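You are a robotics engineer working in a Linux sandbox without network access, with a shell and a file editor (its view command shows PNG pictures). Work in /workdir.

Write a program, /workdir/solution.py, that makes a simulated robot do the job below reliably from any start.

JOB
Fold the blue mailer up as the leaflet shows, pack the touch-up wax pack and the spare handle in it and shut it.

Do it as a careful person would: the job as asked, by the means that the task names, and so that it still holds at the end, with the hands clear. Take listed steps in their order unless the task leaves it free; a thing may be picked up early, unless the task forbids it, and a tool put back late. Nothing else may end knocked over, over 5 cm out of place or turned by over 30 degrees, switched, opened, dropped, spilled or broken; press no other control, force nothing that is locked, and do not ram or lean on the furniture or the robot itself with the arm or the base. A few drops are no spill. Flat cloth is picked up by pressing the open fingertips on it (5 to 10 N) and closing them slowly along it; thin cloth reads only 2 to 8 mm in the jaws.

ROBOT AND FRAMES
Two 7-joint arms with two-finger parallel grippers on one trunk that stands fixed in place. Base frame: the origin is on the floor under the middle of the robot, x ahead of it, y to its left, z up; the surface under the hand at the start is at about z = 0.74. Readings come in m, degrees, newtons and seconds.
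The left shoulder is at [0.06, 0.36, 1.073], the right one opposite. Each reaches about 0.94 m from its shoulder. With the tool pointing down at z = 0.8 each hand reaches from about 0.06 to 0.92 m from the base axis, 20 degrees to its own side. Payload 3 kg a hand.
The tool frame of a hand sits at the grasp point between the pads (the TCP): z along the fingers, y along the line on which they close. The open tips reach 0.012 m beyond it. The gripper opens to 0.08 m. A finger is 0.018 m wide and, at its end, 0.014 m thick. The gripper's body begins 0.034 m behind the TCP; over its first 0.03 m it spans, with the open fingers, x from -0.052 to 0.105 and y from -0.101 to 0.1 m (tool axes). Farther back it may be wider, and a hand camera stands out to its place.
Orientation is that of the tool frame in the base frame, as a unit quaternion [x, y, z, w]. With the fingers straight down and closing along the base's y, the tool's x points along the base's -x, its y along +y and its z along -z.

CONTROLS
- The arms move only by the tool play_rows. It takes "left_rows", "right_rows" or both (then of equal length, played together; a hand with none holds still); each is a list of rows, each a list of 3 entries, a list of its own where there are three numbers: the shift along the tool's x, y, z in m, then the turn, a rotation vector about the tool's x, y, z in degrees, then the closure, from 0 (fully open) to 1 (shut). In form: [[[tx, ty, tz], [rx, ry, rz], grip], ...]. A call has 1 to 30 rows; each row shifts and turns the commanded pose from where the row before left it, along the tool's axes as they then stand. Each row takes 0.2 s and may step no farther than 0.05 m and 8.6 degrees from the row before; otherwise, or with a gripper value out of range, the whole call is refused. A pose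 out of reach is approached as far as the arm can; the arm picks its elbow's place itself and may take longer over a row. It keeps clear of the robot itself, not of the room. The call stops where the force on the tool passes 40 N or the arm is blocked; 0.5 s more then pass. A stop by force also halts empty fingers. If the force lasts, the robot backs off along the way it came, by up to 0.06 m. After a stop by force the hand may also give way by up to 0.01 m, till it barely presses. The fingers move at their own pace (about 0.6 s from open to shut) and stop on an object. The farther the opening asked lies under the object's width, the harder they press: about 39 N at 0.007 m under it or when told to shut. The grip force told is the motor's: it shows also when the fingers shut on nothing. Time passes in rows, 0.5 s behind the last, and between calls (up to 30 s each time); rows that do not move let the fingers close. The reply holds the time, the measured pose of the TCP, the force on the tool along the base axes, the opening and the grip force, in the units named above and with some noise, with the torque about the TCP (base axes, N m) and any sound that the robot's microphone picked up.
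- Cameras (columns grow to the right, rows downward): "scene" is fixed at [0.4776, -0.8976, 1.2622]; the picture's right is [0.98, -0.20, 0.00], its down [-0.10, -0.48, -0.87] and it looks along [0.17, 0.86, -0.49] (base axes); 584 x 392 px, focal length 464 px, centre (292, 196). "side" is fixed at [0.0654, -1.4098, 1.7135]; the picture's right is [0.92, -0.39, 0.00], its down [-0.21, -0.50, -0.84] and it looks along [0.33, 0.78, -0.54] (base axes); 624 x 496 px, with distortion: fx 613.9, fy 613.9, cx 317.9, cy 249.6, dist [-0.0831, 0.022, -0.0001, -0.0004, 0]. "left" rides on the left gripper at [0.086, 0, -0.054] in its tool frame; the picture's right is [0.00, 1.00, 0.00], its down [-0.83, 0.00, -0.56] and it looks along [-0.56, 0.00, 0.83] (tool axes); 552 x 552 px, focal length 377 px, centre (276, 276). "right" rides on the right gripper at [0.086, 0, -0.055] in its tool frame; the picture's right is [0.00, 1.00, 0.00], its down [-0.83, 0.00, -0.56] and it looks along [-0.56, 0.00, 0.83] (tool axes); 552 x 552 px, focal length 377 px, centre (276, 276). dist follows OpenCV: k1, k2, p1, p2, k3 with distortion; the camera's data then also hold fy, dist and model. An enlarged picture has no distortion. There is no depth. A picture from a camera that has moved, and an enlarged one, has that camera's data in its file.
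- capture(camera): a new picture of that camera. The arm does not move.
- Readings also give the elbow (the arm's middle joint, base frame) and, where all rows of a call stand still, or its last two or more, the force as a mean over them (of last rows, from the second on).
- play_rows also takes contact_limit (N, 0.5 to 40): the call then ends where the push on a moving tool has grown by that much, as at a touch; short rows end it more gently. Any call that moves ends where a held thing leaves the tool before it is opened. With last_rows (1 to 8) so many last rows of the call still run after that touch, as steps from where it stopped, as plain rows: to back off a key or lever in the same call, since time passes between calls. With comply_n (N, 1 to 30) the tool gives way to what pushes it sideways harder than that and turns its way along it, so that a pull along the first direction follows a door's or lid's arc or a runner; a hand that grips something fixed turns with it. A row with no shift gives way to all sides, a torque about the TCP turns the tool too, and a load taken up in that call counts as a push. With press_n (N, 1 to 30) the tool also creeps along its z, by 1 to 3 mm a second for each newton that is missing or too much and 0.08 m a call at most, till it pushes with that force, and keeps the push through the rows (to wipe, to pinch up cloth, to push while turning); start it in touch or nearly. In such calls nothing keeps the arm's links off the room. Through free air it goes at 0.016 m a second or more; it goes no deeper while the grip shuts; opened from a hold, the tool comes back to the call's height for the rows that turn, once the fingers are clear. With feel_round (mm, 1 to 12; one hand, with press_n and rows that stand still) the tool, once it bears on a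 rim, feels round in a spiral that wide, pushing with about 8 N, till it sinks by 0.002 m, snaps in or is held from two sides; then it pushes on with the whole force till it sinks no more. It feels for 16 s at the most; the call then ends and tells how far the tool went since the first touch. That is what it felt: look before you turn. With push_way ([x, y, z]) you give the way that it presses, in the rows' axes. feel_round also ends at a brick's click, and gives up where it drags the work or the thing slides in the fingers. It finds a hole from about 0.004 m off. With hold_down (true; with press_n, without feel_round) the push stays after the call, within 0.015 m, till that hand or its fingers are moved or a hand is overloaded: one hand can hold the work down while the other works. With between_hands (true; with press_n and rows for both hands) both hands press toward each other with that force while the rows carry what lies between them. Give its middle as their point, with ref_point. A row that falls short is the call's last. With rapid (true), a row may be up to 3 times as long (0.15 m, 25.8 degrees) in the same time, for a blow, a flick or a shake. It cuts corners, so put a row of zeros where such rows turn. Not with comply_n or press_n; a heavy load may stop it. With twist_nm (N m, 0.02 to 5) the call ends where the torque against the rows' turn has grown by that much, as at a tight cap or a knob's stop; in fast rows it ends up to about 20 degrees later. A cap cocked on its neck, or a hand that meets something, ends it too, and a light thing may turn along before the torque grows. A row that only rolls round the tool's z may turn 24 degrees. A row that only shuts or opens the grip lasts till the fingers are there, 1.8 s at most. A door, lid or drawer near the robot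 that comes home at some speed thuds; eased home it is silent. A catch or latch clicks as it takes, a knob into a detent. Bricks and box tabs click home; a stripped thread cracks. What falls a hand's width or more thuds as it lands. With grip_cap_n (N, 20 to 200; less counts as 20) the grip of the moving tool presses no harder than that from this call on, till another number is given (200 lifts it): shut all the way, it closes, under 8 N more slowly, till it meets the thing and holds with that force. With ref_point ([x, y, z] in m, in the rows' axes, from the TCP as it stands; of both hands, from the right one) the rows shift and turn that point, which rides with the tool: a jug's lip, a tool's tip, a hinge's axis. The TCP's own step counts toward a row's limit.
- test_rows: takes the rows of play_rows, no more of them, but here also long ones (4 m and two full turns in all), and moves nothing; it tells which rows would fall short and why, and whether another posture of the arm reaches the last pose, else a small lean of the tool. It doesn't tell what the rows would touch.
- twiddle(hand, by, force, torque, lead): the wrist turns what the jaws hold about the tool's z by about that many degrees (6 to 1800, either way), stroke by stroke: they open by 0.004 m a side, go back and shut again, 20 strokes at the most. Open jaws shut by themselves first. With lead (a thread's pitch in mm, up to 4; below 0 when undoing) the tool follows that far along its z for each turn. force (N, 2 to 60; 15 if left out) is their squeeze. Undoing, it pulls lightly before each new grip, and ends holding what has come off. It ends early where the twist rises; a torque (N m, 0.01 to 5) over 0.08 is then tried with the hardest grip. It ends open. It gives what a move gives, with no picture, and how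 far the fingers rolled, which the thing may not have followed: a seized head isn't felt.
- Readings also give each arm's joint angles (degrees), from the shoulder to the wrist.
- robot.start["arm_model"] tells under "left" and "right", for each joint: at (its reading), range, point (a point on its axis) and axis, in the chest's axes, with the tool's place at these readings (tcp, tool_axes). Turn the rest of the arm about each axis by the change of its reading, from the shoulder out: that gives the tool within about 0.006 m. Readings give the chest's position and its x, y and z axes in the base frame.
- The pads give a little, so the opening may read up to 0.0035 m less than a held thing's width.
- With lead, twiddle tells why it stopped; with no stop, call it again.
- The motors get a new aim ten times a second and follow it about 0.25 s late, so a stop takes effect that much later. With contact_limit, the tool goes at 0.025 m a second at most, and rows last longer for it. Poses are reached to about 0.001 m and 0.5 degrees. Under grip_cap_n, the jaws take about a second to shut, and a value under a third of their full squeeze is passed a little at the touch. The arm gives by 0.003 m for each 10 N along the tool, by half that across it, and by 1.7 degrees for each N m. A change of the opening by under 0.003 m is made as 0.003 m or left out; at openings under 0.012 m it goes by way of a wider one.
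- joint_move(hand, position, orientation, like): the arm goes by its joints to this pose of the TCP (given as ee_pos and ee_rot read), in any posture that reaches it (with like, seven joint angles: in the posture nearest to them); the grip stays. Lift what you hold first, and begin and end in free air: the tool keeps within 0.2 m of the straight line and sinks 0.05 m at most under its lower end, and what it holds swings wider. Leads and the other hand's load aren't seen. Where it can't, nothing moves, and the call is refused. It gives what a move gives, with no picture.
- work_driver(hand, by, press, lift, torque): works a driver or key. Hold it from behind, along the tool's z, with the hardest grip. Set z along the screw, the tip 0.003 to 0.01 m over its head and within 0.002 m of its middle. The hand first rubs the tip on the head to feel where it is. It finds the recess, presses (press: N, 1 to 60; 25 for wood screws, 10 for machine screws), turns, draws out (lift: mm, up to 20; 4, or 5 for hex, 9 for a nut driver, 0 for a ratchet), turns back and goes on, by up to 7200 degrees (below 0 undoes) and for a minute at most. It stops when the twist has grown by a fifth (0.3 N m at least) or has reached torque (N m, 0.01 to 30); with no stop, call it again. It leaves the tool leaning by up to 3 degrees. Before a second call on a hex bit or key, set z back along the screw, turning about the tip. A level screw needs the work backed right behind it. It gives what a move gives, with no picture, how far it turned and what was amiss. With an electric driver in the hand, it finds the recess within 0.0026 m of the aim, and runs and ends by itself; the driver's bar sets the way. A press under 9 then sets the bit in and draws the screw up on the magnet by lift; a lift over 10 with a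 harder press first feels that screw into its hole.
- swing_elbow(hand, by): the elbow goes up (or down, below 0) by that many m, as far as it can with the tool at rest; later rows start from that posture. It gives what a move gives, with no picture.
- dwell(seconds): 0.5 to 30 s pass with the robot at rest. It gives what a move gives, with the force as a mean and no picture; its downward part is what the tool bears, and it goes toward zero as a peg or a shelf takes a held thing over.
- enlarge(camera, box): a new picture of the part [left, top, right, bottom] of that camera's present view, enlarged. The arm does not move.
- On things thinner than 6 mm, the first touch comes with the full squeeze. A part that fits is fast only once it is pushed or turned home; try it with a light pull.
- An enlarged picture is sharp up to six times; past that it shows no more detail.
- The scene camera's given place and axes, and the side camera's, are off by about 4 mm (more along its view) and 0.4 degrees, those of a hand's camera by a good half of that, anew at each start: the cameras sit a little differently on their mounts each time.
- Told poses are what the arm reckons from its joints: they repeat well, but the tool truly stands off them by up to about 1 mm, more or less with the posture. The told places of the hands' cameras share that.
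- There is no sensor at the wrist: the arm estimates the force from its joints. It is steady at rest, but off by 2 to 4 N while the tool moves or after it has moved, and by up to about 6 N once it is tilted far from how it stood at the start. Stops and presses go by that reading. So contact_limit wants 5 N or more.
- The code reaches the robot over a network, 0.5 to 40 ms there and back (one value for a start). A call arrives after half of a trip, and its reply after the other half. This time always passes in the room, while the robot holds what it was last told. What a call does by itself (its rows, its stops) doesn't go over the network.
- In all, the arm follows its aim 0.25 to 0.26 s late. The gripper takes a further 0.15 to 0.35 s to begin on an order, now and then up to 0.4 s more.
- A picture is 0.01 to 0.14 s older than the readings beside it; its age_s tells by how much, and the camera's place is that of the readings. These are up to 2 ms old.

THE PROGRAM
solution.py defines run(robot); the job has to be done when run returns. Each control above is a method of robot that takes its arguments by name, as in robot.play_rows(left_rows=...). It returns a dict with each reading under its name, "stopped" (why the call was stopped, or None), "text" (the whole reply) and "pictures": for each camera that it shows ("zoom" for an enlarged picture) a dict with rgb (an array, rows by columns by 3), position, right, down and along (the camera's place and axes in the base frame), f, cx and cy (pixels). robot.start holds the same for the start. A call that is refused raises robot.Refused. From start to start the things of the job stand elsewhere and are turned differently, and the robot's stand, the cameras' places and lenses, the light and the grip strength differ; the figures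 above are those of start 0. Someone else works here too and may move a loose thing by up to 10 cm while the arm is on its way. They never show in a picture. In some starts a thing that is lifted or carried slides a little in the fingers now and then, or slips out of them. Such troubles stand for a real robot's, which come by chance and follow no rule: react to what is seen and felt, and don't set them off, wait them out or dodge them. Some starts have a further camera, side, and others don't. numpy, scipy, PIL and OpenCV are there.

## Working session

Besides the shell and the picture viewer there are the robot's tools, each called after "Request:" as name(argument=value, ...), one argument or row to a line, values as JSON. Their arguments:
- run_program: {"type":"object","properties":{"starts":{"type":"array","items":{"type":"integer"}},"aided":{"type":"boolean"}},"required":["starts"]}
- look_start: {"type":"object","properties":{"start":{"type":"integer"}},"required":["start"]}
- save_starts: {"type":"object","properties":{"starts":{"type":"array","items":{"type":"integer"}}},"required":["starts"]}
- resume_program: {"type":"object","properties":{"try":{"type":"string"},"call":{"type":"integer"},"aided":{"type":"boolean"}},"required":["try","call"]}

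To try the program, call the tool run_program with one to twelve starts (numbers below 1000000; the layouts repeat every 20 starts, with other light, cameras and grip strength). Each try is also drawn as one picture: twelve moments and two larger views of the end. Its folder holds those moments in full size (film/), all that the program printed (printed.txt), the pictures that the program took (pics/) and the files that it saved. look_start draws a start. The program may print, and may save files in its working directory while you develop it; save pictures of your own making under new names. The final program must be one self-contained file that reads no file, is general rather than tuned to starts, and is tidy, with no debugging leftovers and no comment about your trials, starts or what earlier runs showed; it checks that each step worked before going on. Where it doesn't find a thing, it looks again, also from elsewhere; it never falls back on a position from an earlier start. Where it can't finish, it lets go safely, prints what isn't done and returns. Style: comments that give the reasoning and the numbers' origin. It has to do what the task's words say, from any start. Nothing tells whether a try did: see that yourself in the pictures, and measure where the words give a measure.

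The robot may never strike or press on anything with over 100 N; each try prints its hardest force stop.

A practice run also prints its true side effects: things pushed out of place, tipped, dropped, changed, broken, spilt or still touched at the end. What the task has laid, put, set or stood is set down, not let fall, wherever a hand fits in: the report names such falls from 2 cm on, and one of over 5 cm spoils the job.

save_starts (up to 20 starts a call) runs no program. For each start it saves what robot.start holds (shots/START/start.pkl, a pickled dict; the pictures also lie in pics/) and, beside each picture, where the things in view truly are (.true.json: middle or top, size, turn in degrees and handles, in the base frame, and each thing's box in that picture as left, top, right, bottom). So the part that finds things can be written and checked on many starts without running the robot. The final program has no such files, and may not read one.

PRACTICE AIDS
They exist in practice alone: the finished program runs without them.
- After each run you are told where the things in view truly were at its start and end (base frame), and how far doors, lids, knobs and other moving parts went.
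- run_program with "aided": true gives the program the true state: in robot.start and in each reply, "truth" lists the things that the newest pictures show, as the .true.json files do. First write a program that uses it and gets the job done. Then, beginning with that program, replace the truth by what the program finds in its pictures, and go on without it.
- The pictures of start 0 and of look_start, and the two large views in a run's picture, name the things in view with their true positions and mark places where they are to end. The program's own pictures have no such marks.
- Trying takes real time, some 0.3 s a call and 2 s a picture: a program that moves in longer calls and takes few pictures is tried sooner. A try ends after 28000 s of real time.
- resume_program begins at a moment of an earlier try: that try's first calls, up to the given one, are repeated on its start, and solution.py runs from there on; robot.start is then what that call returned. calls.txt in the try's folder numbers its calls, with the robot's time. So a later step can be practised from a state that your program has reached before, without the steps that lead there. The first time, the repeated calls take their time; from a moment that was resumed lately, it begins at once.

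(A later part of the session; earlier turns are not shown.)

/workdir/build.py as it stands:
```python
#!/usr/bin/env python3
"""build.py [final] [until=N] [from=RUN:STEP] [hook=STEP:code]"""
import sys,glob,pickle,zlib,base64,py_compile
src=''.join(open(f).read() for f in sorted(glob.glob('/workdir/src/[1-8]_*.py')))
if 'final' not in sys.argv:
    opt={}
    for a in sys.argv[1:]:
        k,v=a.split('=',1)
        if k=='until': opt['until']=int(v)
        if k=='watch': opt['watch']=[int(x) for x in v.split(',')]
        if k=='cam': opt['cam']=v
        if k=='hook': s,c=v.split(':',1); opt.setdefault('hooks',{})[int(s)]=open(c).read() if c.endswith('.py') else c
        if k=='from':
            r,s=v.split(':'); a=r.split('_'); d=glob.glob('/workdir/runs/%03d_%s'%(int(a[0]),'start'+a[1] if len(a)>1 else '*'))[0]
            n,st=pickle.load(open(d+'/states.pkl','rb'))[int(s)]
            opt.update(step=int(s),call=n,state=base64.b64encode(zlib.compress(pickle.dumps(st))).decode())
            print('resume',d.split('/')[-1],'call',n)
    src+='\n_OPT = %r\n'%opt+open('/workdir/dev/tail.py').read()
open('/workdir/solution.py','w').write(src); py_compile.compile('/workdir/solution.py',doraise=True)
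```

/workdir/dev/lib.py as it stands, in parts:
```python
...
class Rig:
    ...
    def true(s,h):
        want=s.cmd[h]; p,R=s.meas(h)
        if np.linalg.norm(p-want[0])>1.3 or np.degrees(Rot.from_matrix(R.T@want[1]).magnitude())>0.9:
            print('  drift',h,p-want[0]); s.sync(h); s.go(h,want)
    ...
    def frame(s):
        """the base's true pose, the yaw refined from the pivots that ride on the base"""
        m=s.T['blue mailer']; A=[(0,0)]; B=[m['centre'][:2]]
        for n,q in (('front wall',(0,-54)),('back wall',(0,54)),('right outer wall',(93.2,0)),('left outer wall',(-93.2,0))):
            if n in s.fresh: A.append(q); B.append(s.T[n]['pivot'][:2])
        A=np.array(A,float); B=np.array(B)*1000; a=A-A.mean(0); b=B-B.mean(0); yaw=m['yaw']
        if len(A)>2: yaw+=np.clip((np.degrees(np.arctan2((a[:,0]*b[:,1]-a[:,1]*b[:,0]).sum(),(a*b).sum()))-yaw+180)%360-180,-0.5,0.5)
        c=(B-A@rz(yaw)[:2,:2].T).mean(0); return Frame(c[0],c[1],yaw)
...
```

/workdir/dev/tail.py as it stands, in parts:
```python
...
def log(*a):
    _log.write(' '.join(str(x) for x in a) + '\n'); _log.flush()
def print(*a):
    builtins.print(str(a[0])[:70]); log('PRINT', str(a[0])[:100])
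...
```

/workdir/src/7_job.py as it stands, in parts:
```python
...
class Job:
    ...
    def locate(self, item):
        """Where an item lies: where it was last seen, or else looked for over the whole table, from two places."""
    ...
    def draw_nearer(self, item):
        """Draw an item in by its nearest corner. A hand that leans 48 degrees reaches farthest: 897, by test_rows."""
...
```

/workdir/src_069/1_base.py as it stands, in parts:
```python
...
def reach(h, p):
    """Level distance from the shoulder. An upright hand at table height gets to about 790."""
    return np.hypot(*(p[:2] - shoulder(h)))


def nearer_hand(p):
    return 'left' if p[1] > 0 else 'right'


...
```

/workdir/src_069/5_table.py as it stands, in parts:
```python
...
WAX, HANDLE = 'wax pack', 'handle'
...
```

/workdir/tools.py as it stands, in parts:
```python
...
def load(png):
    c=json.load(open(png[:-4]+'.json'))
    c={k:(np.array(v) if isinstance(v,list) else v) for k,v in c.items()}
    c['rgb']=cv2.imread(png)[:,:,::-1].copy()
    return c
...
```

```bash
cd /workdir; cat src/1_base.py src/2_arms.py src/8_run.py; cat dev/tail.py
```

```text
"""Fold the blue mailer up, pack the wax pack and the spare handle in it and shut it.

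Lengths are in mm, angles in degrees and forces in N; metres appear only in the calls to the robot.

Three facts about the card shape the whole plan:
- A flat panel can't be picked off the table, so a finger gets under it where it overhangs the table's near edge,
  or where the other hand has lifted the box.
- A crease springs back to about 0.6 of the angle it was taken to, so every fold is overbent and held a moment.
- The box weighs far less than it takes to bend a crease, so one hand always holds it while the other folds.
Before each step the hand cameras measure the box against a model of its panels; after it they check the result.
"""
from collections import namedtuple
from contextlib import suppress

import cv2
import numpy as np
from scipy.optimize import minimize
from scipy.spatial.distance import cdist
from scipy.spatial.transform import Rotation

# ------------------------------------------------------------------------------------------------------------- geometry

TABLE = 740.0                                   # height of the work surface
SIDE = {'left': 1, 'right': -1}                 # sign of y on each arm's side of the robot
OTHER = {'left': 'right', 'right': 'left'}
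TIP = (0, 0, 12)                                # middle of the fingertips in the tool frame; a tip is 18 x 14

Pose = namedtuple('Pose', 'p R g')              # TCP, tool axes, jaw opening (None keeps it)


class Trouble(Exception):
    """A step did not go as planned."""


def vec(*a):
    return np.array(a, float)


def sin(a):
    return np.sin(np.radians(a))


def cos(a):
    return np.cos(np.radians(a))


def bearing(d):
    return np.degrees(np.arctan2(d[1], d[0]))


def wrap(a):
    return (a + 180) % 360 - 180


def rx(a):
    return np.array([[1, 0, 0], [0, cos(a), -sin(a)], [0, sin(a), cos(a)]])


def ry(a):
    return np.array([[cos(a), 0, sin(a)], [0, 1, 0], [-sin(a), 0, cos(a)]])


def rz(a):
    return np.array([[cos(a), -sin(a), 0], [sin(a), cos(a), 0], [0, 0, 1]])


def steps(first, last, size):
    """Evenly spaced values from first to last, at most size apart."""
    return np.linspace(first, last, int(np.ceil(abs(last - first) / size)) + 1)


def hand(az, lean=0, to=0):
    """Tool axes with the fingers down and the camera on the side az, the wrist then leaning toward the bearing to."""
    return rz(to) @ ry(lean) @ rz(az + 180 - to) @ np.diag([-1.0, 1, -1])


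def attitude(h, R):
    """Tool axes as (az, lean toward x, lean toward y). The last joint's stops lie where the camera points across the
    robot, so az is unwrapped there: a straight line between two attitudes then never runs into them."""
    lean, to = np.degrees(np.arccos(np.clip(-R[2, 2], -1, 1))), bearing(-R[:, 2])
    az = SIDE[h] * bearing(rz(to) @ ry(-lean) @ rz(-to) @ R[:, 0])
    return vec(SIDE[h] * ((az + 75) % 360 - 75), lean * cos(to), lean * sin(to))


def shoulder(h):
    return vec(60, 360 * SIDE[h])


def reach(h, p):
    """Level distance from the shoulder. An upright hand at table height gets to about 790."""
    return np.hypot(*(p[:2] - shoulder(h)))


def nearer_hand(p):
    return 'left' if p[1] > 0 else 'right'


class Frame:
    """A place and a turn on the table."""

    def __init__(self, x, y, yaw):
        self.c, self.yaw, self.R = vec(x, y, TABLE), wrap(yaw), rz(yaw)

    def out(self, points):
        return self.c + np.asarray(points, float) @ self.R.T

    def pose(self, at, R, g=None, point=TIP):
        """The pose that puts a point of the tool at `at` with the axes R, both given in this frame."""
        R = self.R @ R
        return Pose(self.out(at) - R @ vec(*point), R, g)

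    def toward(self, goal, part):
        return Frame(*(self.c + (goal.c - self.c) * part)[:2], self.yaw + wrap(goal.yaw - self.yaw) * part)

    def gap(self, other, lever=100):
        """How far apart two frames are, a turn counted by what it does at the end of the lever."""
        return np.linalg.norm(other.c - self.c) + lever * abs(np.radians(wrap(other.yaw - self.yaw)))


# ------------------------------------------------------------------------------------------------------------- the arms

class Arms:
    """Plays lists of absolute poses as the robot's relative rows."""

    def __init__(self, robot):
        self.robot, self.reading = robot, robot.start
        self.aim = {h: self.measured(h) for h in SIDE}
        self.clicks = 0                 # counts the clicks that are heard
        self.carrying = None            # the hand that has one of the two items in its jaws

    def note(self, reply):
        self.reading = {**self.reading, **reply}
        self.clicks += sum(line.count('click') for line in reply['text'].split('\n') if line.startswith('heard'))
        return reply

    def measured(self, h):
        r = self.reading
        return Pose(1000 * vec(*r[h + '_ee_pos']), Rotation.from_quat(r[h + '_ee_rot']).as_matrix(), self.width(h))

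    def width(self, h):
        return float(np.clip(1000 * self.reading[h + '_width'], 0, 80))

    def lift(self, h):
        """The upward force on the tool."""
        return self.reading[h + '_wrist_force'][2]

    def error(self, h, pose):
        """How far the tool is from a pose, in mm and degrees."""
        now = self.measured(h)
        return np.linalg.norm(now.p - pose.p), np.degrees(Rotation.from_matrix(now.R.T @ pose.R).magnitude())

    def resync(self, h):
        self.aim[h] = self.measured(h)._replace(g=self.aim[h].g)

    def rows(self, h, path):
        rows = []
        for pose in path:
            last = self.aim[h]
            turn = np.degrees(Rotation.from_matrix(last.R.T @ pose.R).as_rotvec())
            rows.append([(last.R.T @ (pose.p - last.p) / 1000).tolist(), turn.tolist(), float(1 - pose.g / 80)])
            self.aim[h] = pose
        return rows

    def play(self, paths, **options):
        """One pose a row; the hands' paths are equally long. Raises Trouble where a hand is stopped or falls short."""
        for i in range(0, len(next(iter(paths.values()))), 30):
            part, before = {h: path[i:i + 30] for h, path in paths.items()}, self.reading
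            reply = self.note(self.robot.play_rows(**{h + '_rows': self.rows(h, part[h]) for h in part}, **options))
            if reply['stopped']:
                for h in part:
                    self.resync(h)
                if 'left the tool' not in reply['stopped'] or self.carrying in part:
                    raise Trouble(reply['stopped'])
                # Card that moves between the jaws is told as a loss too; that is no reason to give up the fold.
                for h in part:
                    k = i + int(np.argmin([sum(self.error(h, pose)) for pose in part[h]]))
                    self.move(h, *paths[h][k:], step=3, **options)
                return
            for h in part:
                distance, angle = self.error(h, self.aim[h])
                load = max(np.linalg.norm(reading[h + '_wrist_force']) for reading in (before, reply))
                if distance > 12 + 0.4 * load or angle > 6:
                    self.resync(h)
                    raise Trouble(f'the {h} hand fell short of its aim')

    def line(self, h, poses, step, turn, count=None):
        path, last = [], self.aim[h]
        for pose in poses:
            g = last.g if pose.g is None else float(np.clip(pose.g, 0, 80))
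            a, b = attitude(h, last.R), attitude(h, pose.R)
            swing = abs(b[0] - a[0]) + np.hypot(*(b - a)[1:])
            n = count or max(1, int(np.ceil(max(np.linalg.norm(pose.p - last.p) / step, swing / turn) - 1e-6)))
            for part in np.arange(1, n + 1) / n:
                az, *lean = a + (b - a) * part
                path.append(Pose(last.p + (pose.p - last.p) * part, hand(az, np.hypot(*lean), bearing(lean)), g))
            last = path[-1]
        return path

    def move(self, h, *poses, step=40, turn=8, **options):
        """Through the poses in straight lines, at most step mm and turn degrees in a row of 0.2 s."""
        self.play({h: self.line(h, poses, step, turn)}, **options)

    def move_together(self, poses, step=40, **options):
        count = max(len(self.line(h, [pose], step, 8)) for h, pose in poses.items())
        self.play({h: self.line(h, [pose], step, 8, count) for h, pose in poses.items()}, **options)

    def feel(self, h, *poses):
        """A slow move that should meet nothing. 10 N is well over the force reading's drift of 2 to 4 N."""
        self.move(h, *poses, step=5, contact_limit=10)

    def settle(self, h):
        """In free air the tool stands on the robot's own aim, so any drift in the sum of the rows can be taken out."""
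        aim = self.aim[h]
        distance, angle = self.error(h, aim)
        if distance > 1 or angle > 0.7:
            self.resync(h)
            self.move(h, aim)

    def approach(self, h, *poses):
        self.move(h, *poses)
        self.settle(h)

    def bear(self, h, force):
        """Go on down till the upward force reads that much. The arm gives 1 mm for 2 to 3 N."""
        for _ in range(14):
            if self.lift(h) > force:
                return
            self.move(h, self.aim[h]._replace(p=self.aim[h].p - vec(0, 0, 1.5)))
        raise Trouble('nothing was felt under the hand')

    def press(self, h, pose_at, force):
        """Touch down and press with that force; pose_at(z) is the pose z above first touch."""
        idle = self.lift(h)
        self.feel(h, pose_at(2))
        self.move(h, pose_at(-2.5), step=3)
        self.bear(h, idle + force - 2)

    def grip(self, h, g, **options):
        self.move(h, self.aim[h]._replace(g=g), **options)

    def nip(self, h, width, **options):
        """Shut the jaws on a thing of that width, and tell whether it is there. They stop just short of it first:
        pads that hit thin card at full pace bite in and don't let go of it. A smaller step than 3 mm isn't made."""
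        self.grip(h, width + 4.3)
        self.grip(h, width + 0.7)
        self.grip(h, 0, **options)
        return abs(self.width(h) - width) < 1.6 + width / 15

    def raised(self, h, height):
        """The hand's aim, taken up till the TCP is at least that high over the table."""
        p, R, g = self.aim[h]
        return Pose(vec(p[0], p[1], max(p[2], TABLE + height)), R, g)

    def wait(self, seconds):
        self.note(self.robot.dwell(seconds=seconds))

    def lift_elbow(self, h):
        """A long turn of the hand leaves the elbow hanging inward, where it bars the other arm's way."""
        if self.reading[h + '_joint angles'][2] < -25:
            self.note(self.robot.swing_elbow(hand=h, by=0.2))

    def unwind(self, h):
        """The elbow drifts aside from move to move; put it back over the line to the hand. Free air only."""
        if abs(self.reading[h + '_joint angles'][2] - 10) < 8:
            return
        p, R, _ = self.aim[h]
        inward = -SIDE[h] * bearing(p[:2] - shoulder(h))
        like = [inward - 10, 8, 10, 120, 0, 50, SIDE[h] * attitude(h, R)[0] + inward - 181]
        try:
            self.note(self.robot.joint_move(hand=h, position=(p / 1000).tolist(), like=[float(q) for q in like],
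                                            orientation=Rotation.from_matrix(R).as_quat().tolist()))
        except self.robot.Refused:
            return
        self.resync(h)


def run(robot):
    job = Job(robot)
    plan = list(job.plan())
    for done, step in enumerate(plan):
        try:
            job.attempt(*step)
        except (Trouble, robot.Refused):
            print('Not done: ' + ', '.join(what for what, *_ in plan[done:]))
            return
    print('The mailer is folded, packed and shut.')

# ======================================================================== development only
import pickle, time, base64, zlib, traceback, builtins
np.set_printoptions(precision=1, suppress=True, linewidth=220)
_log = open('log.txt', 'w')
def log(*a):
    _log.write(' '.join(str(x) for x in a) + '\n'); _log.flush()
def print(*a):
    builtins.print(str(a[0])[:70]); log('PRINT', str(a[0])[:100])
def _short(n):
    if isinstance(n, str): return {'base': 'tip', 'front': 'F', 'back': 'B', 'lid': 'L', 'tuck': 'T'}[n]
    return {'front ear': 'fe', 'back ear': 'be', 'wing': 'w', 'outer': 'o', 'top': 't', 'inner': 'i'}[n[0]] + '+-'[n[1] < 0]
def _true_name(n):
    if isinstance(n, str): return {'base': '', 'front': 'front wall', 'back': 'back wall', 'lid': 'lid', 'tuck': 'tuck flap'}[n]
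    return ('right ' if n[1] > 0 else 'left ') + {'wing': 'lid wing', 'outer': 'outer wall', 'top': 'wall top', 'inner': 'inner wall'}.get(n[0], n[0])
class _Proxy:
    def __init__(s, robot):
        s._r, s.start, s.Refused, s.n, s.T, s.fresh, s.t = robot, robot.start, robot.Refused, _OPT.get('call', 0), {}, set(), 0
        s.shots, s.peak, s.trace = [], 0, []
        s._note(robot.start)
    def _note(s, r):
        s.t = r.get('t', s.t)
        if 'truth' in r: s.fresh = set()
        for t in r.get('truth', []):
            n = t['name'].replace('blue mailer ', ''); s.T[n] = dict(t, t=s.t); s.fresh.add(n)
        for h in SIDE:
            if h + '_wrist_force' in r: s.peak = max(s.peak, np.linalg.norm(r[h + '_wrist_force']))
    def __getattr__(s, name):
        def call(**kw):
            try: r = getattr(s._r, name)(**kw)
            except s.Refused as e:
                s.n += 1; log('  REFUSED', name, str(e)[:200]); raise
            s.n += 1; s._note(r)
            s.trace.append((s.n, name, s.t, {'A': {n: s.T[n]['now'] for n in s.fresh if 'now' in s.T[n]}, **{k: v for k, v in r.items() if k.startswith(('left_', 'right_'))}}))
            if r.get('stopped'): log('  STOP #%d' % s.n, r['stopped'][:90], np.array(r['left_wrist_force']), np.array(r['right_wrist_force']))
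            for l in r['text'].split('\n'):
                if l.startswith('heard') or 'out of reach' in l: log('  #%d' % s.n, l[:170], *([np.round(r[h + k], 3).tolist() for h in SIDE for k in ('_ee_pos', '_joint angles')] if 'reach' in l else ()))
            if name in ('play_rows', 'joint_move') and _count[0] - 1 in _OPT.get('watch', ()):
                s.n += 1; s._r.capture(camera=_OPT.get('cam', 'scene'))
            return r
        return call
def _true_frame(P):
    m = P.T.get('blue mailer')
    if not m: return None
    A = [(0, 0)]; B = [m['centre'][:2]]
    for n, q in (('front wall', (0, -54)), ('back wall', (0, 54)), ('right outer wall', (93.2, 0)), ('left outer wall', (-93.2, 0))):
        if n in P.T and abs(P.T[n]['t'] - m['t']) < 0.5: A.append(q); B.append(P.T[n]['pivot'][:2])
    A = np.array(A, float); B = np.array(B) * 1000; a = A - A.mean(0); b = B - B.mean(0); yaw = m['yaw']
    if len(A) > 2: yaw += np.clip(wrap(np.degrees(np.arctan2((a[:, 0] * b[:, 1] - a[:, 1] * b[:, 0]).sum(), (a * b).sum())) - yaw), -0.5, 0.5)
    return Frame(*(B - A @ rz(yaw)[:2, :2].T).mean(0), yaw)
Frame.__repr__ = lambda f: '(%.1f %.1f %.1f)' % (f.c[0], f.c[1], f.yaw)
def _describe(job, m):
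    P = job.robot; T = _true_frame(P); s = repr(m.frame)
    if T: s += ' err[%.1f %.1f %.1f%s]' % (*((m.frame.c - T.c) @ T.R)[:2], wrap(m.frame.yaw - T.yaw), '' if P.t - P.T['blue mailer']['t'] < 2 else '?')
    for n, a in m.angles.items():
        if n == 'base' and not a: continue
        t = P.T.get(_true_name(n)); s += ' %s%.0f' % (_short(n), a)
        if t and P.t - t['t'] < 2 and abs(t['now'] - a) > 2.5: s += '(%.0f)' % t['now']
    return s
def _state(job):
    d = {k: v for k, v in vars(job).items() if k not in ('robot', 'arms')}
    def plain(v):
        if isinstance(v, Frame): return ('Frame', v.c[0], v.c[1], v.yaw)
        if isinstance(v, Mailer): return ('Mailer', plain(v.frame), v.angles)
        if isinstance(v, Pose): return ('Pose', *v)
        if isinstance(v, Lie): return ('Lie', [l is v for l in LIES].index(True))
        if isinstance(v, Place): return ('Place', plain(v.lie), plain(v.frame))
        if type(v) is tuple and v and isinstance(v[0], Lie): return [plain(x) for x in v]
        if isinstance(v, dict): return {k: plain(x) for k, x in v.items()}
        return v
    return plain({'job': d, 'arms': {k: v for k, v in vars(job.arms).items() if k not in ('robot', 'reading')}})
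def _revive(v):
    if isinstance(v, tuple) and v and isinstance(v[0], str):
        if v[0] == 'Frame': return Frame(*v[1:])
        if v[0] == 'Mailer': return Mailer(_revive(v[1]), v[2])
        if v[0] == 'Pose': return Pose(*v[1:])
        if v[0] == 'Item': return LIES[0 if v[1] == WAX else 2]
        if v[0] == 'Lie': return LIES[v[1]]
        if v[0] == 'Place': return Place(_revive(v[1]), _revive(v[2]))
    if isinstance(v, list): return tuple(_revive(x) for x in v)
    if isinstance(v, dict): return {k: _revive(x) for k, x in v.items()}
    return v
def _wrap(cls, name):
    def deco(f):
        old = getattr(cls, name); setattr(cls, name, lambda *a, **k: f(old, *a, **k))
    return deco
@_wrap(Job, 'shoot')
def _(old, job, h):
    v = old(job, h); r = dict(job.arms.reading); r.pop('truth', None); r.pop('arm_model', None)
    r['pictures'] = {h: {k: x for k, x in r['pictures'][h].items() if k != 'rgb'}}
    v.k = len(job.robot.shots)
    job.robot.shots.append(dict(h=h, call=job.robot.n, reading=r, error=job.errors[h].copy(), truth=dict(job.robot.T), t=job.robot.t,
                                prior=job.mailer and (job.mailer.frame.c[0], job.mailer.frame.c[1], job.mailer.frame.yaw, dict(job.mailer.angles))))
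    return v
@_wrap(Job, 'track')
def _(old, job, views, *a, **k):
    t0 = time.process_time(); m = old(job, views, *a, **k)
    for v in views: job.robot.shots[v.k]['fit'] = (m.frame.c[0], m.frame.c[1], m.frame.yaw, dict(m.angles))
    log('  v%s %.2f %.0fs' % (','.join(str(v.k) for v in views), agreement(m, views), time.process_time() - t0), _describe(job, m)); return m
_fit_item = fit_item
def fit_item(item, guess, views, *a, **k):
    f, o = _fit_item(item, guess, views, *a, **k); t = _P.T.get({'handle': 'spare handle', 'wax pack': 'touch-up wax pack'}[item.item])
    log('  v%s' % ','.join(str(v.k) for v in views), item.item, [l is item for l in LIES].index(True), f, '%.2f' % o, t and (t['centre'], t['yaw']) or ''); return f, o
@_wrap(Job, 'survey')
def _(old, job):
    try: old(job)
    finally: log('  edge', job.edge, job.errors, job.mailer and _describe(job, job.mailer))
class _Enough(BaseException): pass
_states = {}
@_wrap(Job, 'attempt')
def _(old, job, what, *a, **k):
    P = job.robot; i = _count[0]; _count[0] += 1
    if i < _OPT.get('step', 0): return
    if i == _OPT.get('step', 0) and 'state' in _OPT:
        st = _revive(pickle.loads(zlib.decompress(base64.b64decode(_OPT['state']))))
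        vars(job).update(st['job']); vars(job.arms).update(st['arms'])
        job.places = {n: Place(LIES[0 if n == WAX else 2], p) if isinstance(p, Frame) else p for n, p in job.places.items()}
    _states[i] = (P.n, _state(job))
    log('== %d %s  #%d t=%.0f peak=%.0f' % (i, what, P.n, P.t, P.peak)); P.peak = 0
    if i >= _OPT.get('until', 99): raise _Enough
    if i in _OPT.get('hooks', {}): exec(_OPT['hooks'][i], {**globals(), 'job': job})
    return old(job, what, *a, **k)
_count = [0]
_run = run
def run(robot):
    global _P
    _P = _Proxy(robot)
    try: _run(_P)
    except _Enough: pass
    except Exception: log(traceback.format_exc())
    finally:
        log('END #%d t=%.0f peak=%.0f cpu=%.0f' % (_P.n, _P.t, _P.peak, time.process_time()))
        pickle.dump(_states, open('states.pkl', 'wb')); pickle.dump(_P.shots, open('shots.pkl', 'wb')); pickle.dump(_P.trace, open('trace.pkl', 'wb'))
```

```bash
cd /workdir; cat src/6_poses.py; cat src/5_table.py
```

```text
# ----------------------------------------------------------------------------------------------------------- hand poses
# M is the mailer's frame and s the sign of x on the side that a hand works from. Once the box faces the robot,
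# s = 1 is the right hand's side. Hands lean sideways wherever they can: a lean toward the shoulder straightens the
# wrist. Radii, leans and openings are laid out on the panel outlines above and on the hand's size (fingertips 18 x 14,
# body 204 wide from 46 above them, camera 105 out), so that only a fingertip meets the card, and far from the crease.

HAND_AT = {1: 'right', -1: 'left'}


def outward(s):
    return 90 - 90 * s


def lookout(h, target, az, slant, distance):
    """The open hand with its camera at the bearing az from the target (mirrored for the right hand), looking down at it
    slant degrees off the vertical. The target is 27 degrees off the tool's z: mid-picture, clear of the fingers."""
    az *= SIDE[h]
    R = hand(az, slant - 27, az)
    eye = target + distance * vec(sin(slant) * cos(az), sin(slant) * sin(az), cos(slant))
    return Pose(eye - R @ vec(86, 0, -54), R, 80)


def touch(at, normal, R, half_width=14):
    """The TCP that puts the leading corner of the shut fingertips on the point `at` of a face with that normal."""
    lead = np.clip(-6 * normal @ R, -1, 1)
    return at + 1.5 * normal - R @ vec(9 * lead[0], half_width * lead[1], 12)


def in_frame(M, axes, origin, tcp, R, g):
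    return M.pose(origin + axes @ tcp, axes @ R, g, (0, 0, 0))


# The cage: two shut hands stand in opposite inside corners of the flat blank, which then follows them exactly.
CAGES = [((-s * 139.4, -55.3), back) for s in (1, -1) for back in ((s * 139.4, 55.3), (s * 77.3, 219.5))]


def cage_pose(M, corner, az, gap, z):
    half = vec(9, 14) if az % 180 == 0 else vec(14, 9)
    return M.pose((*(corner + np.sign(corner) * (half + gap)), z), hand(az), 0)


def plan_cage(start, goal):
    """Corners for the two hands and the farthest frame on the way to goal that they can take the blank to, or None.
    The hands must stay in reach, and within 52 degrees of side by side, or the arms get in each other's way."""
    for part in (1, 0.75, 0.5, 0.35, 0.2):
        options = []
        for left, right in CAGES + [pair[::-1] for pair in CAGES]:
            strain = 0
            for k in (0, 0.5, 1):
                l, r = start.toward(goal, part * k).out([(*left, 0), (*right, 0)])
                strain = max(strain, abs(wrap(bearing(l - r) - 90)) / 52,
                             (reach('left', l) - 600) / 160, (reach('right', r) - 600) / 160)
            options.append((strain, left, right))
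        strain, left, right = min(options)
        if strain < 1:
            return {'left': left, 'right': right}, start.toward(goal, part)
    return None


def ramp(M, sy, x, angle, radius, lean):
    """Shut fingertips on the outer face of the front (sy = -1) or back wall at that angle, radius from its crease."""
    R, normal = hand(-90 * sy, lean, 90 * sy), vec(0, sy * sin(angle), -cos(angle))
    at = vec(x, sy * (54 + radius * cos(angle)), 1.5 + radius * sin(angle)) + 1.5 * normal
    return M.pose(at, R, 0, (9 * np.clip(-8 * normal @ R[:, 0], -1, 1), 0, 12))


def wall_frame(sy, angle):
    """Axes and origin of the front or back wall; when it stands upright, the axes are the mailer's own."""
    return rx(sy * (angle - 90)), vec(0, sy * 54, 1.5)


def clamp_pose(mailer, x, lean, g=None, y=0, z=47):
    """The jaws astride the front wall, in line with it, so that shutting them doesn't tip the box."""
    out = outward(np.sign(x))
    R, t = folded(mailer.angles)['front']
    return in_frame(mailer.frame, R @ rx(90), R @ vec(0, -54, 0) + t, vec(x, y, z), hand(out, lean, out), g)


def clamp_lane(mailer, x, lean, z):
    """The open hand on its way to or from the clamp. Over an upright wall its body reaches to 6 from the back wall and
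    would land on the edge of a lid that leans forward, so it keeps as far to the front as the open jaws allow."""
    upright = np.interp(mailer.angles['front'], (70, 85), (0, 1))
    return clamp_pose(mailer, x, lean, 40 + 40 * upright, -28 * upright, z)


def front_ear_pose(M, s, wall, angle, z=41):
    """Upright fingers on the outer face of a front ear; the card bears on their flare, which is 16 wide there."""
    R = hand(-90, 6, outward(s))
    at = vec(s * 90, 0, z) + np.interp(angle, (0, 90), (22, 27)) * vec(s * cos(angle), sin(angle), 0)
    return in_frame(M, *wall_frame(-1, wall), touch(at, vec(s * sin(angle), -cos(angle), 0), R, 16), R, 0)


def back_ear_pose(M, s, wall, angle):
    """The rear finger of a part-open hand sweeps a back ear from the side, under the wing. With the jaws open
    the camera stays in front of the wing; they shut as the ear goes round, to fit between it and the front ear."""
    def by_angle(angles, values):
        return np.interp(angle, angles, values)

    out = outward(s)
    axes, origin = wall_frame(1, wall + by_angle((-10, 20, 70, 110), (0, 5, 5, 0)))
    g = by_angle((-40, 0, 70, 110), (78, 36, 36, 0))
    R = rx(4) @ hand(out + 180, by_angle((70, 120), (62, 58)), out)
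    at = (vec(s * 90, 0, by_angle((60, 120), (44, 31))) + 1.5 * vec(s * sin(angle), cos(angle), 0)
          + by_angle((50, 110), (38, 27)) * vec(s * cos(angle), -sin(angle), 0))
    corner = vec(9, np.sign(R[1, 1]) * (g / 2 + by_angle((80, 100), (0, 14))), 12)
    return in_frame(M, axes, origin, at - R @ corner, R, g)


def side_face(s, outer, rolled, along):
    """A point on the outer face of a side strip, `along` the inner wall, and the normal there.
    outer is the outer wall's angle and rolled that of the two creases of the wall's top together."""
    def way(a):
        return vec(s * cos(a), 0, sin(a))

    normal = way(outer + rolled - 90)
    return (vec(s * 93.2, 0, 1.5) + 61.2 * way(outer) + 6.7 * way(outer + rolled / 2) + along * way(outer + rolled)
            + 1.5 * normal), normal


def side_ramp(M, s, outer, along, lean):
    R = hand(outward(s) + 180, lean, outward(s))
    at, normal = side_face(s, outer, 0, along)
    return M.pose(at + vec(0, -8, 0), R, 0, (9 * np.clip(-8 * normal @ R[:, 0], -1, 1), 0, 12))


def side_roll(M, s, total, g=None, along=None):
    """The inner fingertip on the inner wall when that has turned by total: first the whole strip stands up, then the
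    wall rolls over and down while the other fingertip backs the outer wall. Toward the end the hand leans inward, which
    lifts the inner fingertip: it then pushes the wall sideways instead of jamming the tabs on the floor."""
    lean = np.interp(total, (90, 180, 240), (40, 28, -12))
    at, normal = side_face(s, min(total, 90), max(total - 90, 0),
                           along or np.interp(total, (30, 90, 180, 246), (48, 42, 38, 42)))
    across = vec(-s * cos(lean), 0, sin(lean))
    if g is None:
        backing = (95.2 + 20 * max(0, -sin(lean)) - s * at[0]) / cos(lean)
        g = np.interp(total, (40, 90, 150), (0, 44, 52)) if total < 180 else backing
    at = at - across * (g / 2 + 7 - 7 * np.clip(5 * normal @ across, -1, 1))
    return M.pose(at + vec(0, -4, 0), hand(-90, lean, outward(s)), g)


def pinch_pose(M, s, g, lean, z):
    """The jaws round both walls of a side, which are 9.7 thick together."""
    across = vec(-s * cos(lean), 0, sin(lean))
    return M.pose(vec(s * (95.2 - 20 * sin(lean)), -4, z) + across * max(g, 9.7) / 2, hand(-90, lean, outward(s)), g)


def lid_frame(back, lid):
    """Axes (x, outward, along the lid) and the origin on the lid's crease."""
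    axes, origin = wall_frame(1, back)
    return axes @ rx(lid), origin + axes @ vec(0, 0, 61)


def wing_pose(M, s, back, lid, angle):
    """Shut fingers from the side on a wing's outer face. The push tilts back wall and lid forward by some 3 degrees."""
    def by_angle(angles, values):
        return np.interp(angle, angles, values)

    R = rz(-s * by_angle((0, 60, 150), (5, 15, 8))) @ hand(outward(s) + 180, 68, outward(s))
    at = (vec(s * 82, 0, by_angle((60, 110), (40, 50)))
          + by_angle((60, 120), (33, 31)) * vec(s * cos(angle), -sin(angle), 0))
    frame = lid_frame(back + by_angle((0, 20, 70, 110), (0, 3, 3, -1)), lid + by_angle((0, 20, 70, 110), (1, 3, 3, -1)))
    return in_frame(M, *frame, touch(at, vec(s * sin(angle), cos(angle), 0), R), R, 0)


def tuck_pose(M, s, back, lid, height=42, g=None):
    """The jaws astride the tuck flap, which stands upright whatever the lid's angle."""
    axes, origin = lid_frame(back, lid)
    crease = origin + axes @ vec(s * 35, 0, 104.5)
    return M.pose(crease + vec(0, 0, height), hand(outward(s), 25, outward(s)), g, (0, 0, 0))


def wall_top_pose(M, s, z):
    """Both fingertips end-on on the outer edge of a side wall's top, leaning out so that lid and wing pass the hand."""
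    return M.pose((s * 94.7, 4, z), hand(outward(s), 39, outward(s)), 66, (-3, 0, 12))


def on_lid(lid, short, off=1.5):
    """(y, z) of the point `short` before the lid's far crease and `off` outside its mid-plane, the box being square."""
    return vec(55, 62.5) + (104.5 - short) * vec(-sin(lid), cos(lid)) + off * vec(cos(lid), sin(lid))


def lid_push_pose(M, s, lid, off=0):
    """Shut fingers from the side on the lid's outer face. A push on the tuck flap would only fold that."""
    R = hand(outward(s) + 180, 62, outward(s))
    return M.pose(touch(vec(s * 64, *on_lid(lid, 22, off)), vec(0, cos(lid), sin(lid)), R), R, 0, (0, 0, 0))


def astride_pose(M, s, rear, lean, g):
    """The rear fingertip's inner corner at rear = (y, z), the wrist leaning toward the front."""
    return M.pose((-s * 10, *(rear - g / 2 * vec(cos(lean), sin(lean)))), hand(outward(s), lean, -90), g)


def vee_pose(M, s, lid, tuck, short, along):
    """One fingertip on the lid and one on the tuck flap. Both creases spring against them, so both angles are set."""
    rear, a = on_lid(lid, short), lid + tuck
    across = rear - (on_lid(lid, 0, 0) + along * vec(-sin(a), cos(a)) + 1.5 * vec(cos(a), sin(a)))
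    return astride_pose(M, s, rear, bearing(across), np.hypot(*across))


def grasp_axes(h, at, choices):
    """Tool axes for taking a thing at `at` with the camera at one of these azimuths: upright, or leaning as little as
    the reach asks, and rather along the thing than across it, which would tilt the pads. None if it is out of reach."""
    options = []
    for az in choices:
        turn = (SIDE[h] * az + 75) % 360 - 75
        for along in range(-30, 31, 5):
            for across in (-10, -5, 0, 5, 10):
                R = rz(az) @ ry(along) @ rx(across) @ hand(0)
                if -45 < turn < 245 and reach(h, at - 190 * R[:, 2]) < 780:
                    options.append((abs(along) + 3 * abs(across) + abs(turn - 120) / 40, len(options), R))
    return min(options)[2] if options else None


def item_axes(h, place, for_box):
    """Tool axes for taking an item, or None. For the box the hand must be upright, so that the item hangs level, and
    the bow of a lying handle must point away from the robot once the camera is on the arm's side."""
    lie, frame = place
    choices = [frame.yaw + 90 - 90 * SIDE[h]] if for_box and lie.grip else [frame.yaw, frame.yaw + 180]
    R = grasp_axes(h, frame.out((0, lie.grip, 0)), choices)
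    return None if for_box and R is not None and R[2, 2] > -0.999 else R


# ------------------------------------------------------------------------------------------------------ table and items

CELL = 3.0                                                          # side of a cell of the maps of the table
MAP = np.stack(np.meshgrid(np.arange(330, 1050, CELL), np.arange(-750, 750, CELL), indexing='ij'), -1)


def cells(points):
    """(column, row) in the maps of points on the table."""
    return (np.asarray(points)[..., 1::-1] - MAP[0, 0, ::-1]) / CELL


def top_view(views, images, z):
    """The mean of one image for each view, laid on the level z over the table; nan where no view shows the cell."""
    points = np.dstack([MAP, np.full(MAP.shape[:2], TABLE + z)])
    shown = [view.shows(view.project(points)) for view in views]
    total = sum(sample(image, view.project(points)) * s for view, image, s in zip(views, images, shown))
    return np.where(sum(shown) > 0, total / np.maximum(sum(shown), 1), np.nan).astype(np.float32)


def warm(view):
    """1 on wood and the handle. They are a good deal redder than blue, unlike paper and card; the floor can be so too
    under a warm cast, but it is only a third as bright."""
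    red, blue = view.rgb[..., 0], view.rgb[..., 2]
    reddish = red - blue > 0.135 * (red + blue + 12)
    return (reddish & (red > 0.5 * np.percentile(red * reddish, 95))).astype(np.float32)


def tints(view):
    """How much redder (log of red over green), greyer (blue over red) and brighter each pixel is than the wood near it.
    The first two are the same in light and shadow, and the comparison takes out the camera's cast."""
    log = np.log(view.rgb + 8)
    ratios = np.dstack([log[..., 0] - log[..., 1], log[..., 2] - log[..., 0], log[..., 1]])
    near = np.median(ratios[warm(view) > 0], axis=0)
    for _ in range(2):              # over 201 pixels, twice the width of the wax pack from close by
        wood = warm(view) * view.open * (abs(ratios - near) < (0.07, 0.13, 1)).all(2)
        total, share = cv2.blur(ratios * wood[..., None], (201, 201)), cv2.blur(wood, (201, 201))[..., None]
        near = (total + 0.02 * near) / (share + 0.02)
    return np.moveaxis(ratios - near, 2, 0)


def find_blank(views):
    """The flat blank, or None. The largest blue patch gives a first place, the search over all turns the rest."""
    blue = (top_view(views, [view.blue for view in views], 3) > 0.5).astype(np.uint8)
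    _, _, stats, middles = cv2.connectedComponentsWithStats(blue)
    areas = stats[1:, cv2.CC_STAT_AREA] * CELL ** 2
    if areas.max(initial=0) < BLANK.area / 3:
        return None
    column, row = middles[1 + areas.argmax()]
    guess = Mailer(Frame(*MAP[int(row), int(column)], 0), {})
    return refine(best_place(guess, views, steps(-105, 105, 15), steps(0, 354, 6)), views, {})


def find_table(views):
    """x of the table's near edge, which runs across the robot's front, and the map of the bare or card-covered top."""
    wood = top_view(views, [warm(view) for view in views], 0)
    # Across the edge the floor turns into wood in every column at once; the legs and the card spoil only some columns.
    band = wood[:, abs(MAP[0, :, 1]) < 450]
    rise = np.nan_to_num(band[4:] - band[:-4]).mean(1)
    rows = np.flatnonzero(MAP[2:-2, 0, 0] < 700)
    k = rows[rise[rows].argmax()]
    if rise[k] < 0.25:
        raise Trouble("the table's edge is not in view")
    near = slice(max(k - 4, 0), k + 5)
    edge = np.average(MAP[2:-2, 0, 0][near], weights=np.maximum(rise[near], 0) ** 2)
    card = top_view(views, [view.blue for view in views], 3)
    return edge, (wood + card > 0.6) & (MAP[..., 0] > edge)


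def strap(line, thickness):
    """A bent strip as four-cornered pieces."""
    line = np.array(line, float)
    along = np.diff(line, axis=0)
    side = along[:, ::-1] * (-1, 1) / np.linalg.norm(along, axis=1, keepdims=True) * thickness / 2
    return [np.array([a - s, b - s, b + s, a + s]) for a, b, s in zip(line, line[1:], side)]


def laid(pieces, height):
    """Solids, each as its four lower and then its four upper corners."""
    return np.array([[(x, y, z) for z in (0, height) for x, y in piece] for piece in pieces])


WAX, HANDLE = 'wax pack', 'handle'
BOW = strap(mirrored([(62.5, 14.3), (41.5, 14.3), (34, 1), (25, -6.7), (13, -12.2), (4, -14.2)]), 4.5)

# The ways in which an item can lie, x along its length: as it is found, and as it may land after a slip.
# The jaws close on `width` at y = grip. A fit counts from `overlap` on, which for a thin thing is less.
# way is the fingertips' (y, z) in the box. The fingers' flare lets the wax pack down no farther back than 10, so the
# handle is let down in front of it and pushes it back; that leaves 20 mm free along the front wall for the tuck flap.
Lie = namedtuple('Lie', 'item solids grip width overlap way')
LIES = [Lie(WAX, laid(strap([(-45, 0), (45, 0)], 36), 18), 0, 36, 0.8, [(10, 28)]),
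        Lie(WAX, laid(strap([(-45, 0), (45, 0)], 18), 36), 0, 18, 0.8, [(12, 33)]),
        Lie(HANDLE, laid(BOW, 18), -14.2, 4.5, 0.62, [(-15, 25), (-8, 25), (2, 26.5)]),
        Lie(HANDLE, np.array([[(x, y, 16.5 - down) for x, down in piece for y in (-9, 9)] for piece in BOW]),
            0, 18, 0.62, [(-24, 40), (-2, 40), (-2, 30)])]
Place = namedtuple('Place', 'lie frame')


def hang(lie):
    """How far the item hangs below the fingertips. They take its top 8 mm only, as they can't get far down the box."""
    return lie.solids[..., 2].max() - 8


def item_image(item, view, mailer):
    """From -1 to 1: how much each pixel has the item's colour. The wax pack is white and navy, the handle copper."""
    red, grey, bright = tints(view)
    image = np.clip((red - 0.075) / 0.05 if item == HANDLE else (grey - 0.15) / 0.08, -1, 1).astype(np.float32)
    if item == HANDLE:              # where its top mirrors the light, that is nearly white, with copper close by
        beside = cv2.dilate((cv2.blur(image, (3, 3)) > 0.5).astype(np.uint8), np.ones((21, 21), np.uint8)) > 0
        image[beside] = np.maximum(image, np.clip((bright - 0.25) / 0.08, -1, 1))[beside]
    card = np.zeros(image.shape, np.uint8)
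    for i, name in enumerate(NAMES):
        outline = np.pad(PANELS[name].outline, ((0, 0), (0, 1)))
        cv2.fillPoly(card, [view.project(mailer.points([i] * len(outline), outline)).astype(np.int32)], 1)
    # The card is greyer than wood as well, and so is the blur along its edge.
    image[cv2.dilate(card * (view.blue > 0), np.ones((7, 7), np.uint8)) > 0] = -0.3
    return image * view.open


def silhouette(solids, frame, view, corner, shape):
    """What this view would show of the solids, in a window of the picture that starts at corner."""
    image = np.zeros((2 * shape[0], 2 * shape[1]), np.uint8)
    for pixels in (view.project(frame.out(solids)) - corner) * 2 + 0.5:
        cv2.fillConvexPoly(image, cv2.convexHull(np.round(pixels * 8).astype(np.int32)), 255, shift=3)
    return cv2.resize(image, shape[::-1], interpolation=cv2.INTER_AREA) / 255


def fit_item(lie, guess, views, images):
    """Shift and turn the item till it covers its colour. Returns its frame and the overlap (0 to 1) of the two.
    Only its top has to show that colour: in the shade its sides take on the wood's."""
    windows = []
    for view, image in zip(views, images):
        pixels = view.project(guess.out(block((-85, 85), (-45, 45), (0, 36))))
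        (left, top), (right, bottom) = np.clip([pixels.min(0), pixels.max(0)], 0, image.shape[::-1]).astype(int)
        if view.shows(view.project(guess.out([(0, 0, 9)])))[0]:
            windows.append((view, vec(left, top), image[top:bottom, left:right]))
    if not windows:
        return guess, 0

    def drawn(x):
        return [(silhouette(lie.solids, Frame(*x), view, corner, part.shape),
                 silhouette(lie.solids[:, 4:], Frame(*x), view, corner, part.shape), part)
                for view, corner, part in windows]

    def misfit(x):
        return -sum((np.where(part > 0, whole, 0.9 * top + 0.1 * whole) * part).sum() for whole, top, part in drawn(x))

    x = vec(*guess.c[:2], guess.yaw)
    x = minimize(misfit, x, method='Nelder-Mead',
                 options={'initial_simplex': x + np.vstack([np.zeros(3), 4 * np.eye(3)]), 'xatol': 0.2, 'fatol': 5}).x
    both = either = 0
    for whole, top, part in drawn(x):
        around = cv2.dilate(whole, np.ones((13, 13), np.uint8)) > 0.5
        both += ((whole > 0.5) & (part > 0)).sum()
        either += (((top > 0.5) & (part < 0)) | (around & (part > 0))).sum()
    return Frame(*x), both / max(either, 1)


def slide_footprint(lie, colour, area):
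    """The frame in the part `area` of the map at which the item's footprint holds the most of its colour, and a ring
    around that the least."""
    found = []
    for yaw in range(0, 360 if lie.grip else 180, 10):
        foot = np.zeros((61, 61), np.uint8)
        for corners in lie.solids @ rz(yaw)[1::-1].T / CELL + 30:
            cv2.fillConvexPoly(foot, cv2.convexHull(np.round(corners * 8).astype(np.int32)), 1, shift=3)
        ring = cv2.dilate(foot, np.ones((11, 11), np.uint8)) - cv2.dilate(foot, np.ones((5, 5), np.uint8))
        score = np.where(area, cv2.filter2D(colour, -1, foot / foot.sum() - ring / ring.sum()), -9)
        found.append((score.max(), yaw, MAP.reshape(-1, 2)[score.argmax()]))
    _, yaw, spot = max(found, key=lambda f: f[0])
    return Frame(*spot, yaw)


def find_item(item, views, mailer, area):
    """The item's Place in the part `area` of the map, or None."""
    images = [item_image(item, view, mailer) for view in views]
    best, margin = None, 0
    for lie in (lie for lie in LIES if lie.item == item):
        colour = np.nan_to_num(top_view(views, images, 0.6 * lie.solids[:, 4:, 2].mean()), nan=-0.5)
        frame, overlap = fit_item(lie, slide_footprint(lie, colour, area), views, images)
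        if overlap - lie.overlap > margin:
            best, margin = Place(lie, frame), overlap - lie.overlap
    return best


def in_box(item, view, M):
    """Whether a view from above shows the item in the open box, where nothing else is paler or redder than the card.
    The wax pack's white label is a patch of 62 x 36, the handle a strip of 140 x 4.5 at least and redder than wood."""
    cell = block(range(-80, 81), range(-48, 49), (21,)).reshape(161, 97, 3)
    red, _, blue = np.moveaxis(sample(view.rgb, view.project(M.out(cell))), 2, 0)
    wood = np.median(view.rgb[warm(view) > 0], axis=0)
    pale = red > np.maximum(0.7 * blue, 0.15 * wood[0])
    copper = pale & (red * wood[2] > 0.9 * blue * wood[0])
    if item == HANDLE:
        return copper.sum() > 120
    return (cv2.blur((pale & ~copper).astype(np.float32), (13, 13)) > 0.75).sum() > 200
```

```bash
cd /workdir; cat > x/hk_drag.py <<'EOF'
for item in (HANDLE, WAX):
    log('before', item, job.locate(item).frame, reach(nearer_hand(job.locate(item).frame.c), job.locate(item).frame.c))
    job.draw_nearer(item)
    log('after', item, job.locate(item).frame)
EOF
./build.py until=2 hook=1:x/hk_drag.py; ls shots | head -30; python3 - <<'EOF'
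import json,glob,numpy as np
for s in range(20):
    fs=glob.glob('/workdir/shots/%d/pics/*scene.true.json'%s)
    if not fs: continue
    T=json.load(open(fs[0]))
    T=T if isinstance(T,list) else T.get('things',T)
    o=[]
    for t in T:
        if t['name'] in('spare handle','touch-up wax pack'):
            c=np.array(t.get('centre') or t.get('middle'))*1000
            o.append('%s (%.0f,%.0f) yaw %.0f r=%.0f'%(t['name'][:5],c[0],c[1],t['yaw'],np.hypot(c[0]-60,abs(c[1])-360)))
    print(s,o)
EOF
```

```text
0
1
10
100
101
102
103
104
105
106
107
108
109
11
110
111
112
113
114
115
116
117
118
119
12
13
14
15
16
17
0 ['touch (622,-421) yaw 110 r=565', 'spare (597,211) yaw 175 r=557']
1 ['touch (531,-268) yaw -47 r=480', 'spare (684,350) yaw 131 r=624']
2 ['touch (644,-270) yaw -83 r=591', 'spare (814,302) yaw -153 r=756']
3 ['touch (522,-474) yaw 132 r=476', 'spare (646,173) yaw 1 r=615']
4 ['touch (696,-341) yaw 76 r=636', 'spare (811,152) yaw -1 r=779']
5 ['touch (540,-447) yaw -150 r=488', 'spare (711,240) yaw -163 r=662']
6 ['touch (666,-348) yaw 30 r=606', 'spare (740,389) yaw 68 r=681']
7 ['touch (832,-311) yaw 129 r=774', 'spare (539,306) yaw 25 r=482']
8 ['touch (680,-315) yaw 66 r=622', 'spare (838,312) yaw -75 r=779']
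9 ['touch (680,-497) yaw -21 r=635', 'spare (691,174) yaw 66 r=658']
10 ['touch (651,-392) yaw -32 r=592', 'spare (641,242) yaw 126 r=593']
11 ['touch (599,-393) yaw -61 r=540', 'spare (656,278) yaw 118 r=602']
12 ['touch (524,-449) yaw -76 r=472', 'spare (656,232) yaw 56 r=610']
13 ['touch (705,-484) yaw 38 r=657', 'spare (554,245) yaw -91 r=507']
14 ['touch (649,-340) yaw 10 r=589', 'spare (910,211) yaw 156 r=863']
15 ['touch (878,-341) yaw 117 r=818', 'spare (771,381) yaw 7 r=711']
16 ['touch (704,-405) yaw 20 r=646', 'spare (593,144) yaw -134 r=575']
17 ['touch (794,-278) yaw 121 r=739', 'spare (777,221) yaw -84 r=730']
18 ['touch (806,-450) yaw 116 r=751', 'spare (691,171) yaw -17 r=659']
19 ['touch (759,-361) yaw -13 r=699', 'spare (811,333) yaw 105 r=751']
```

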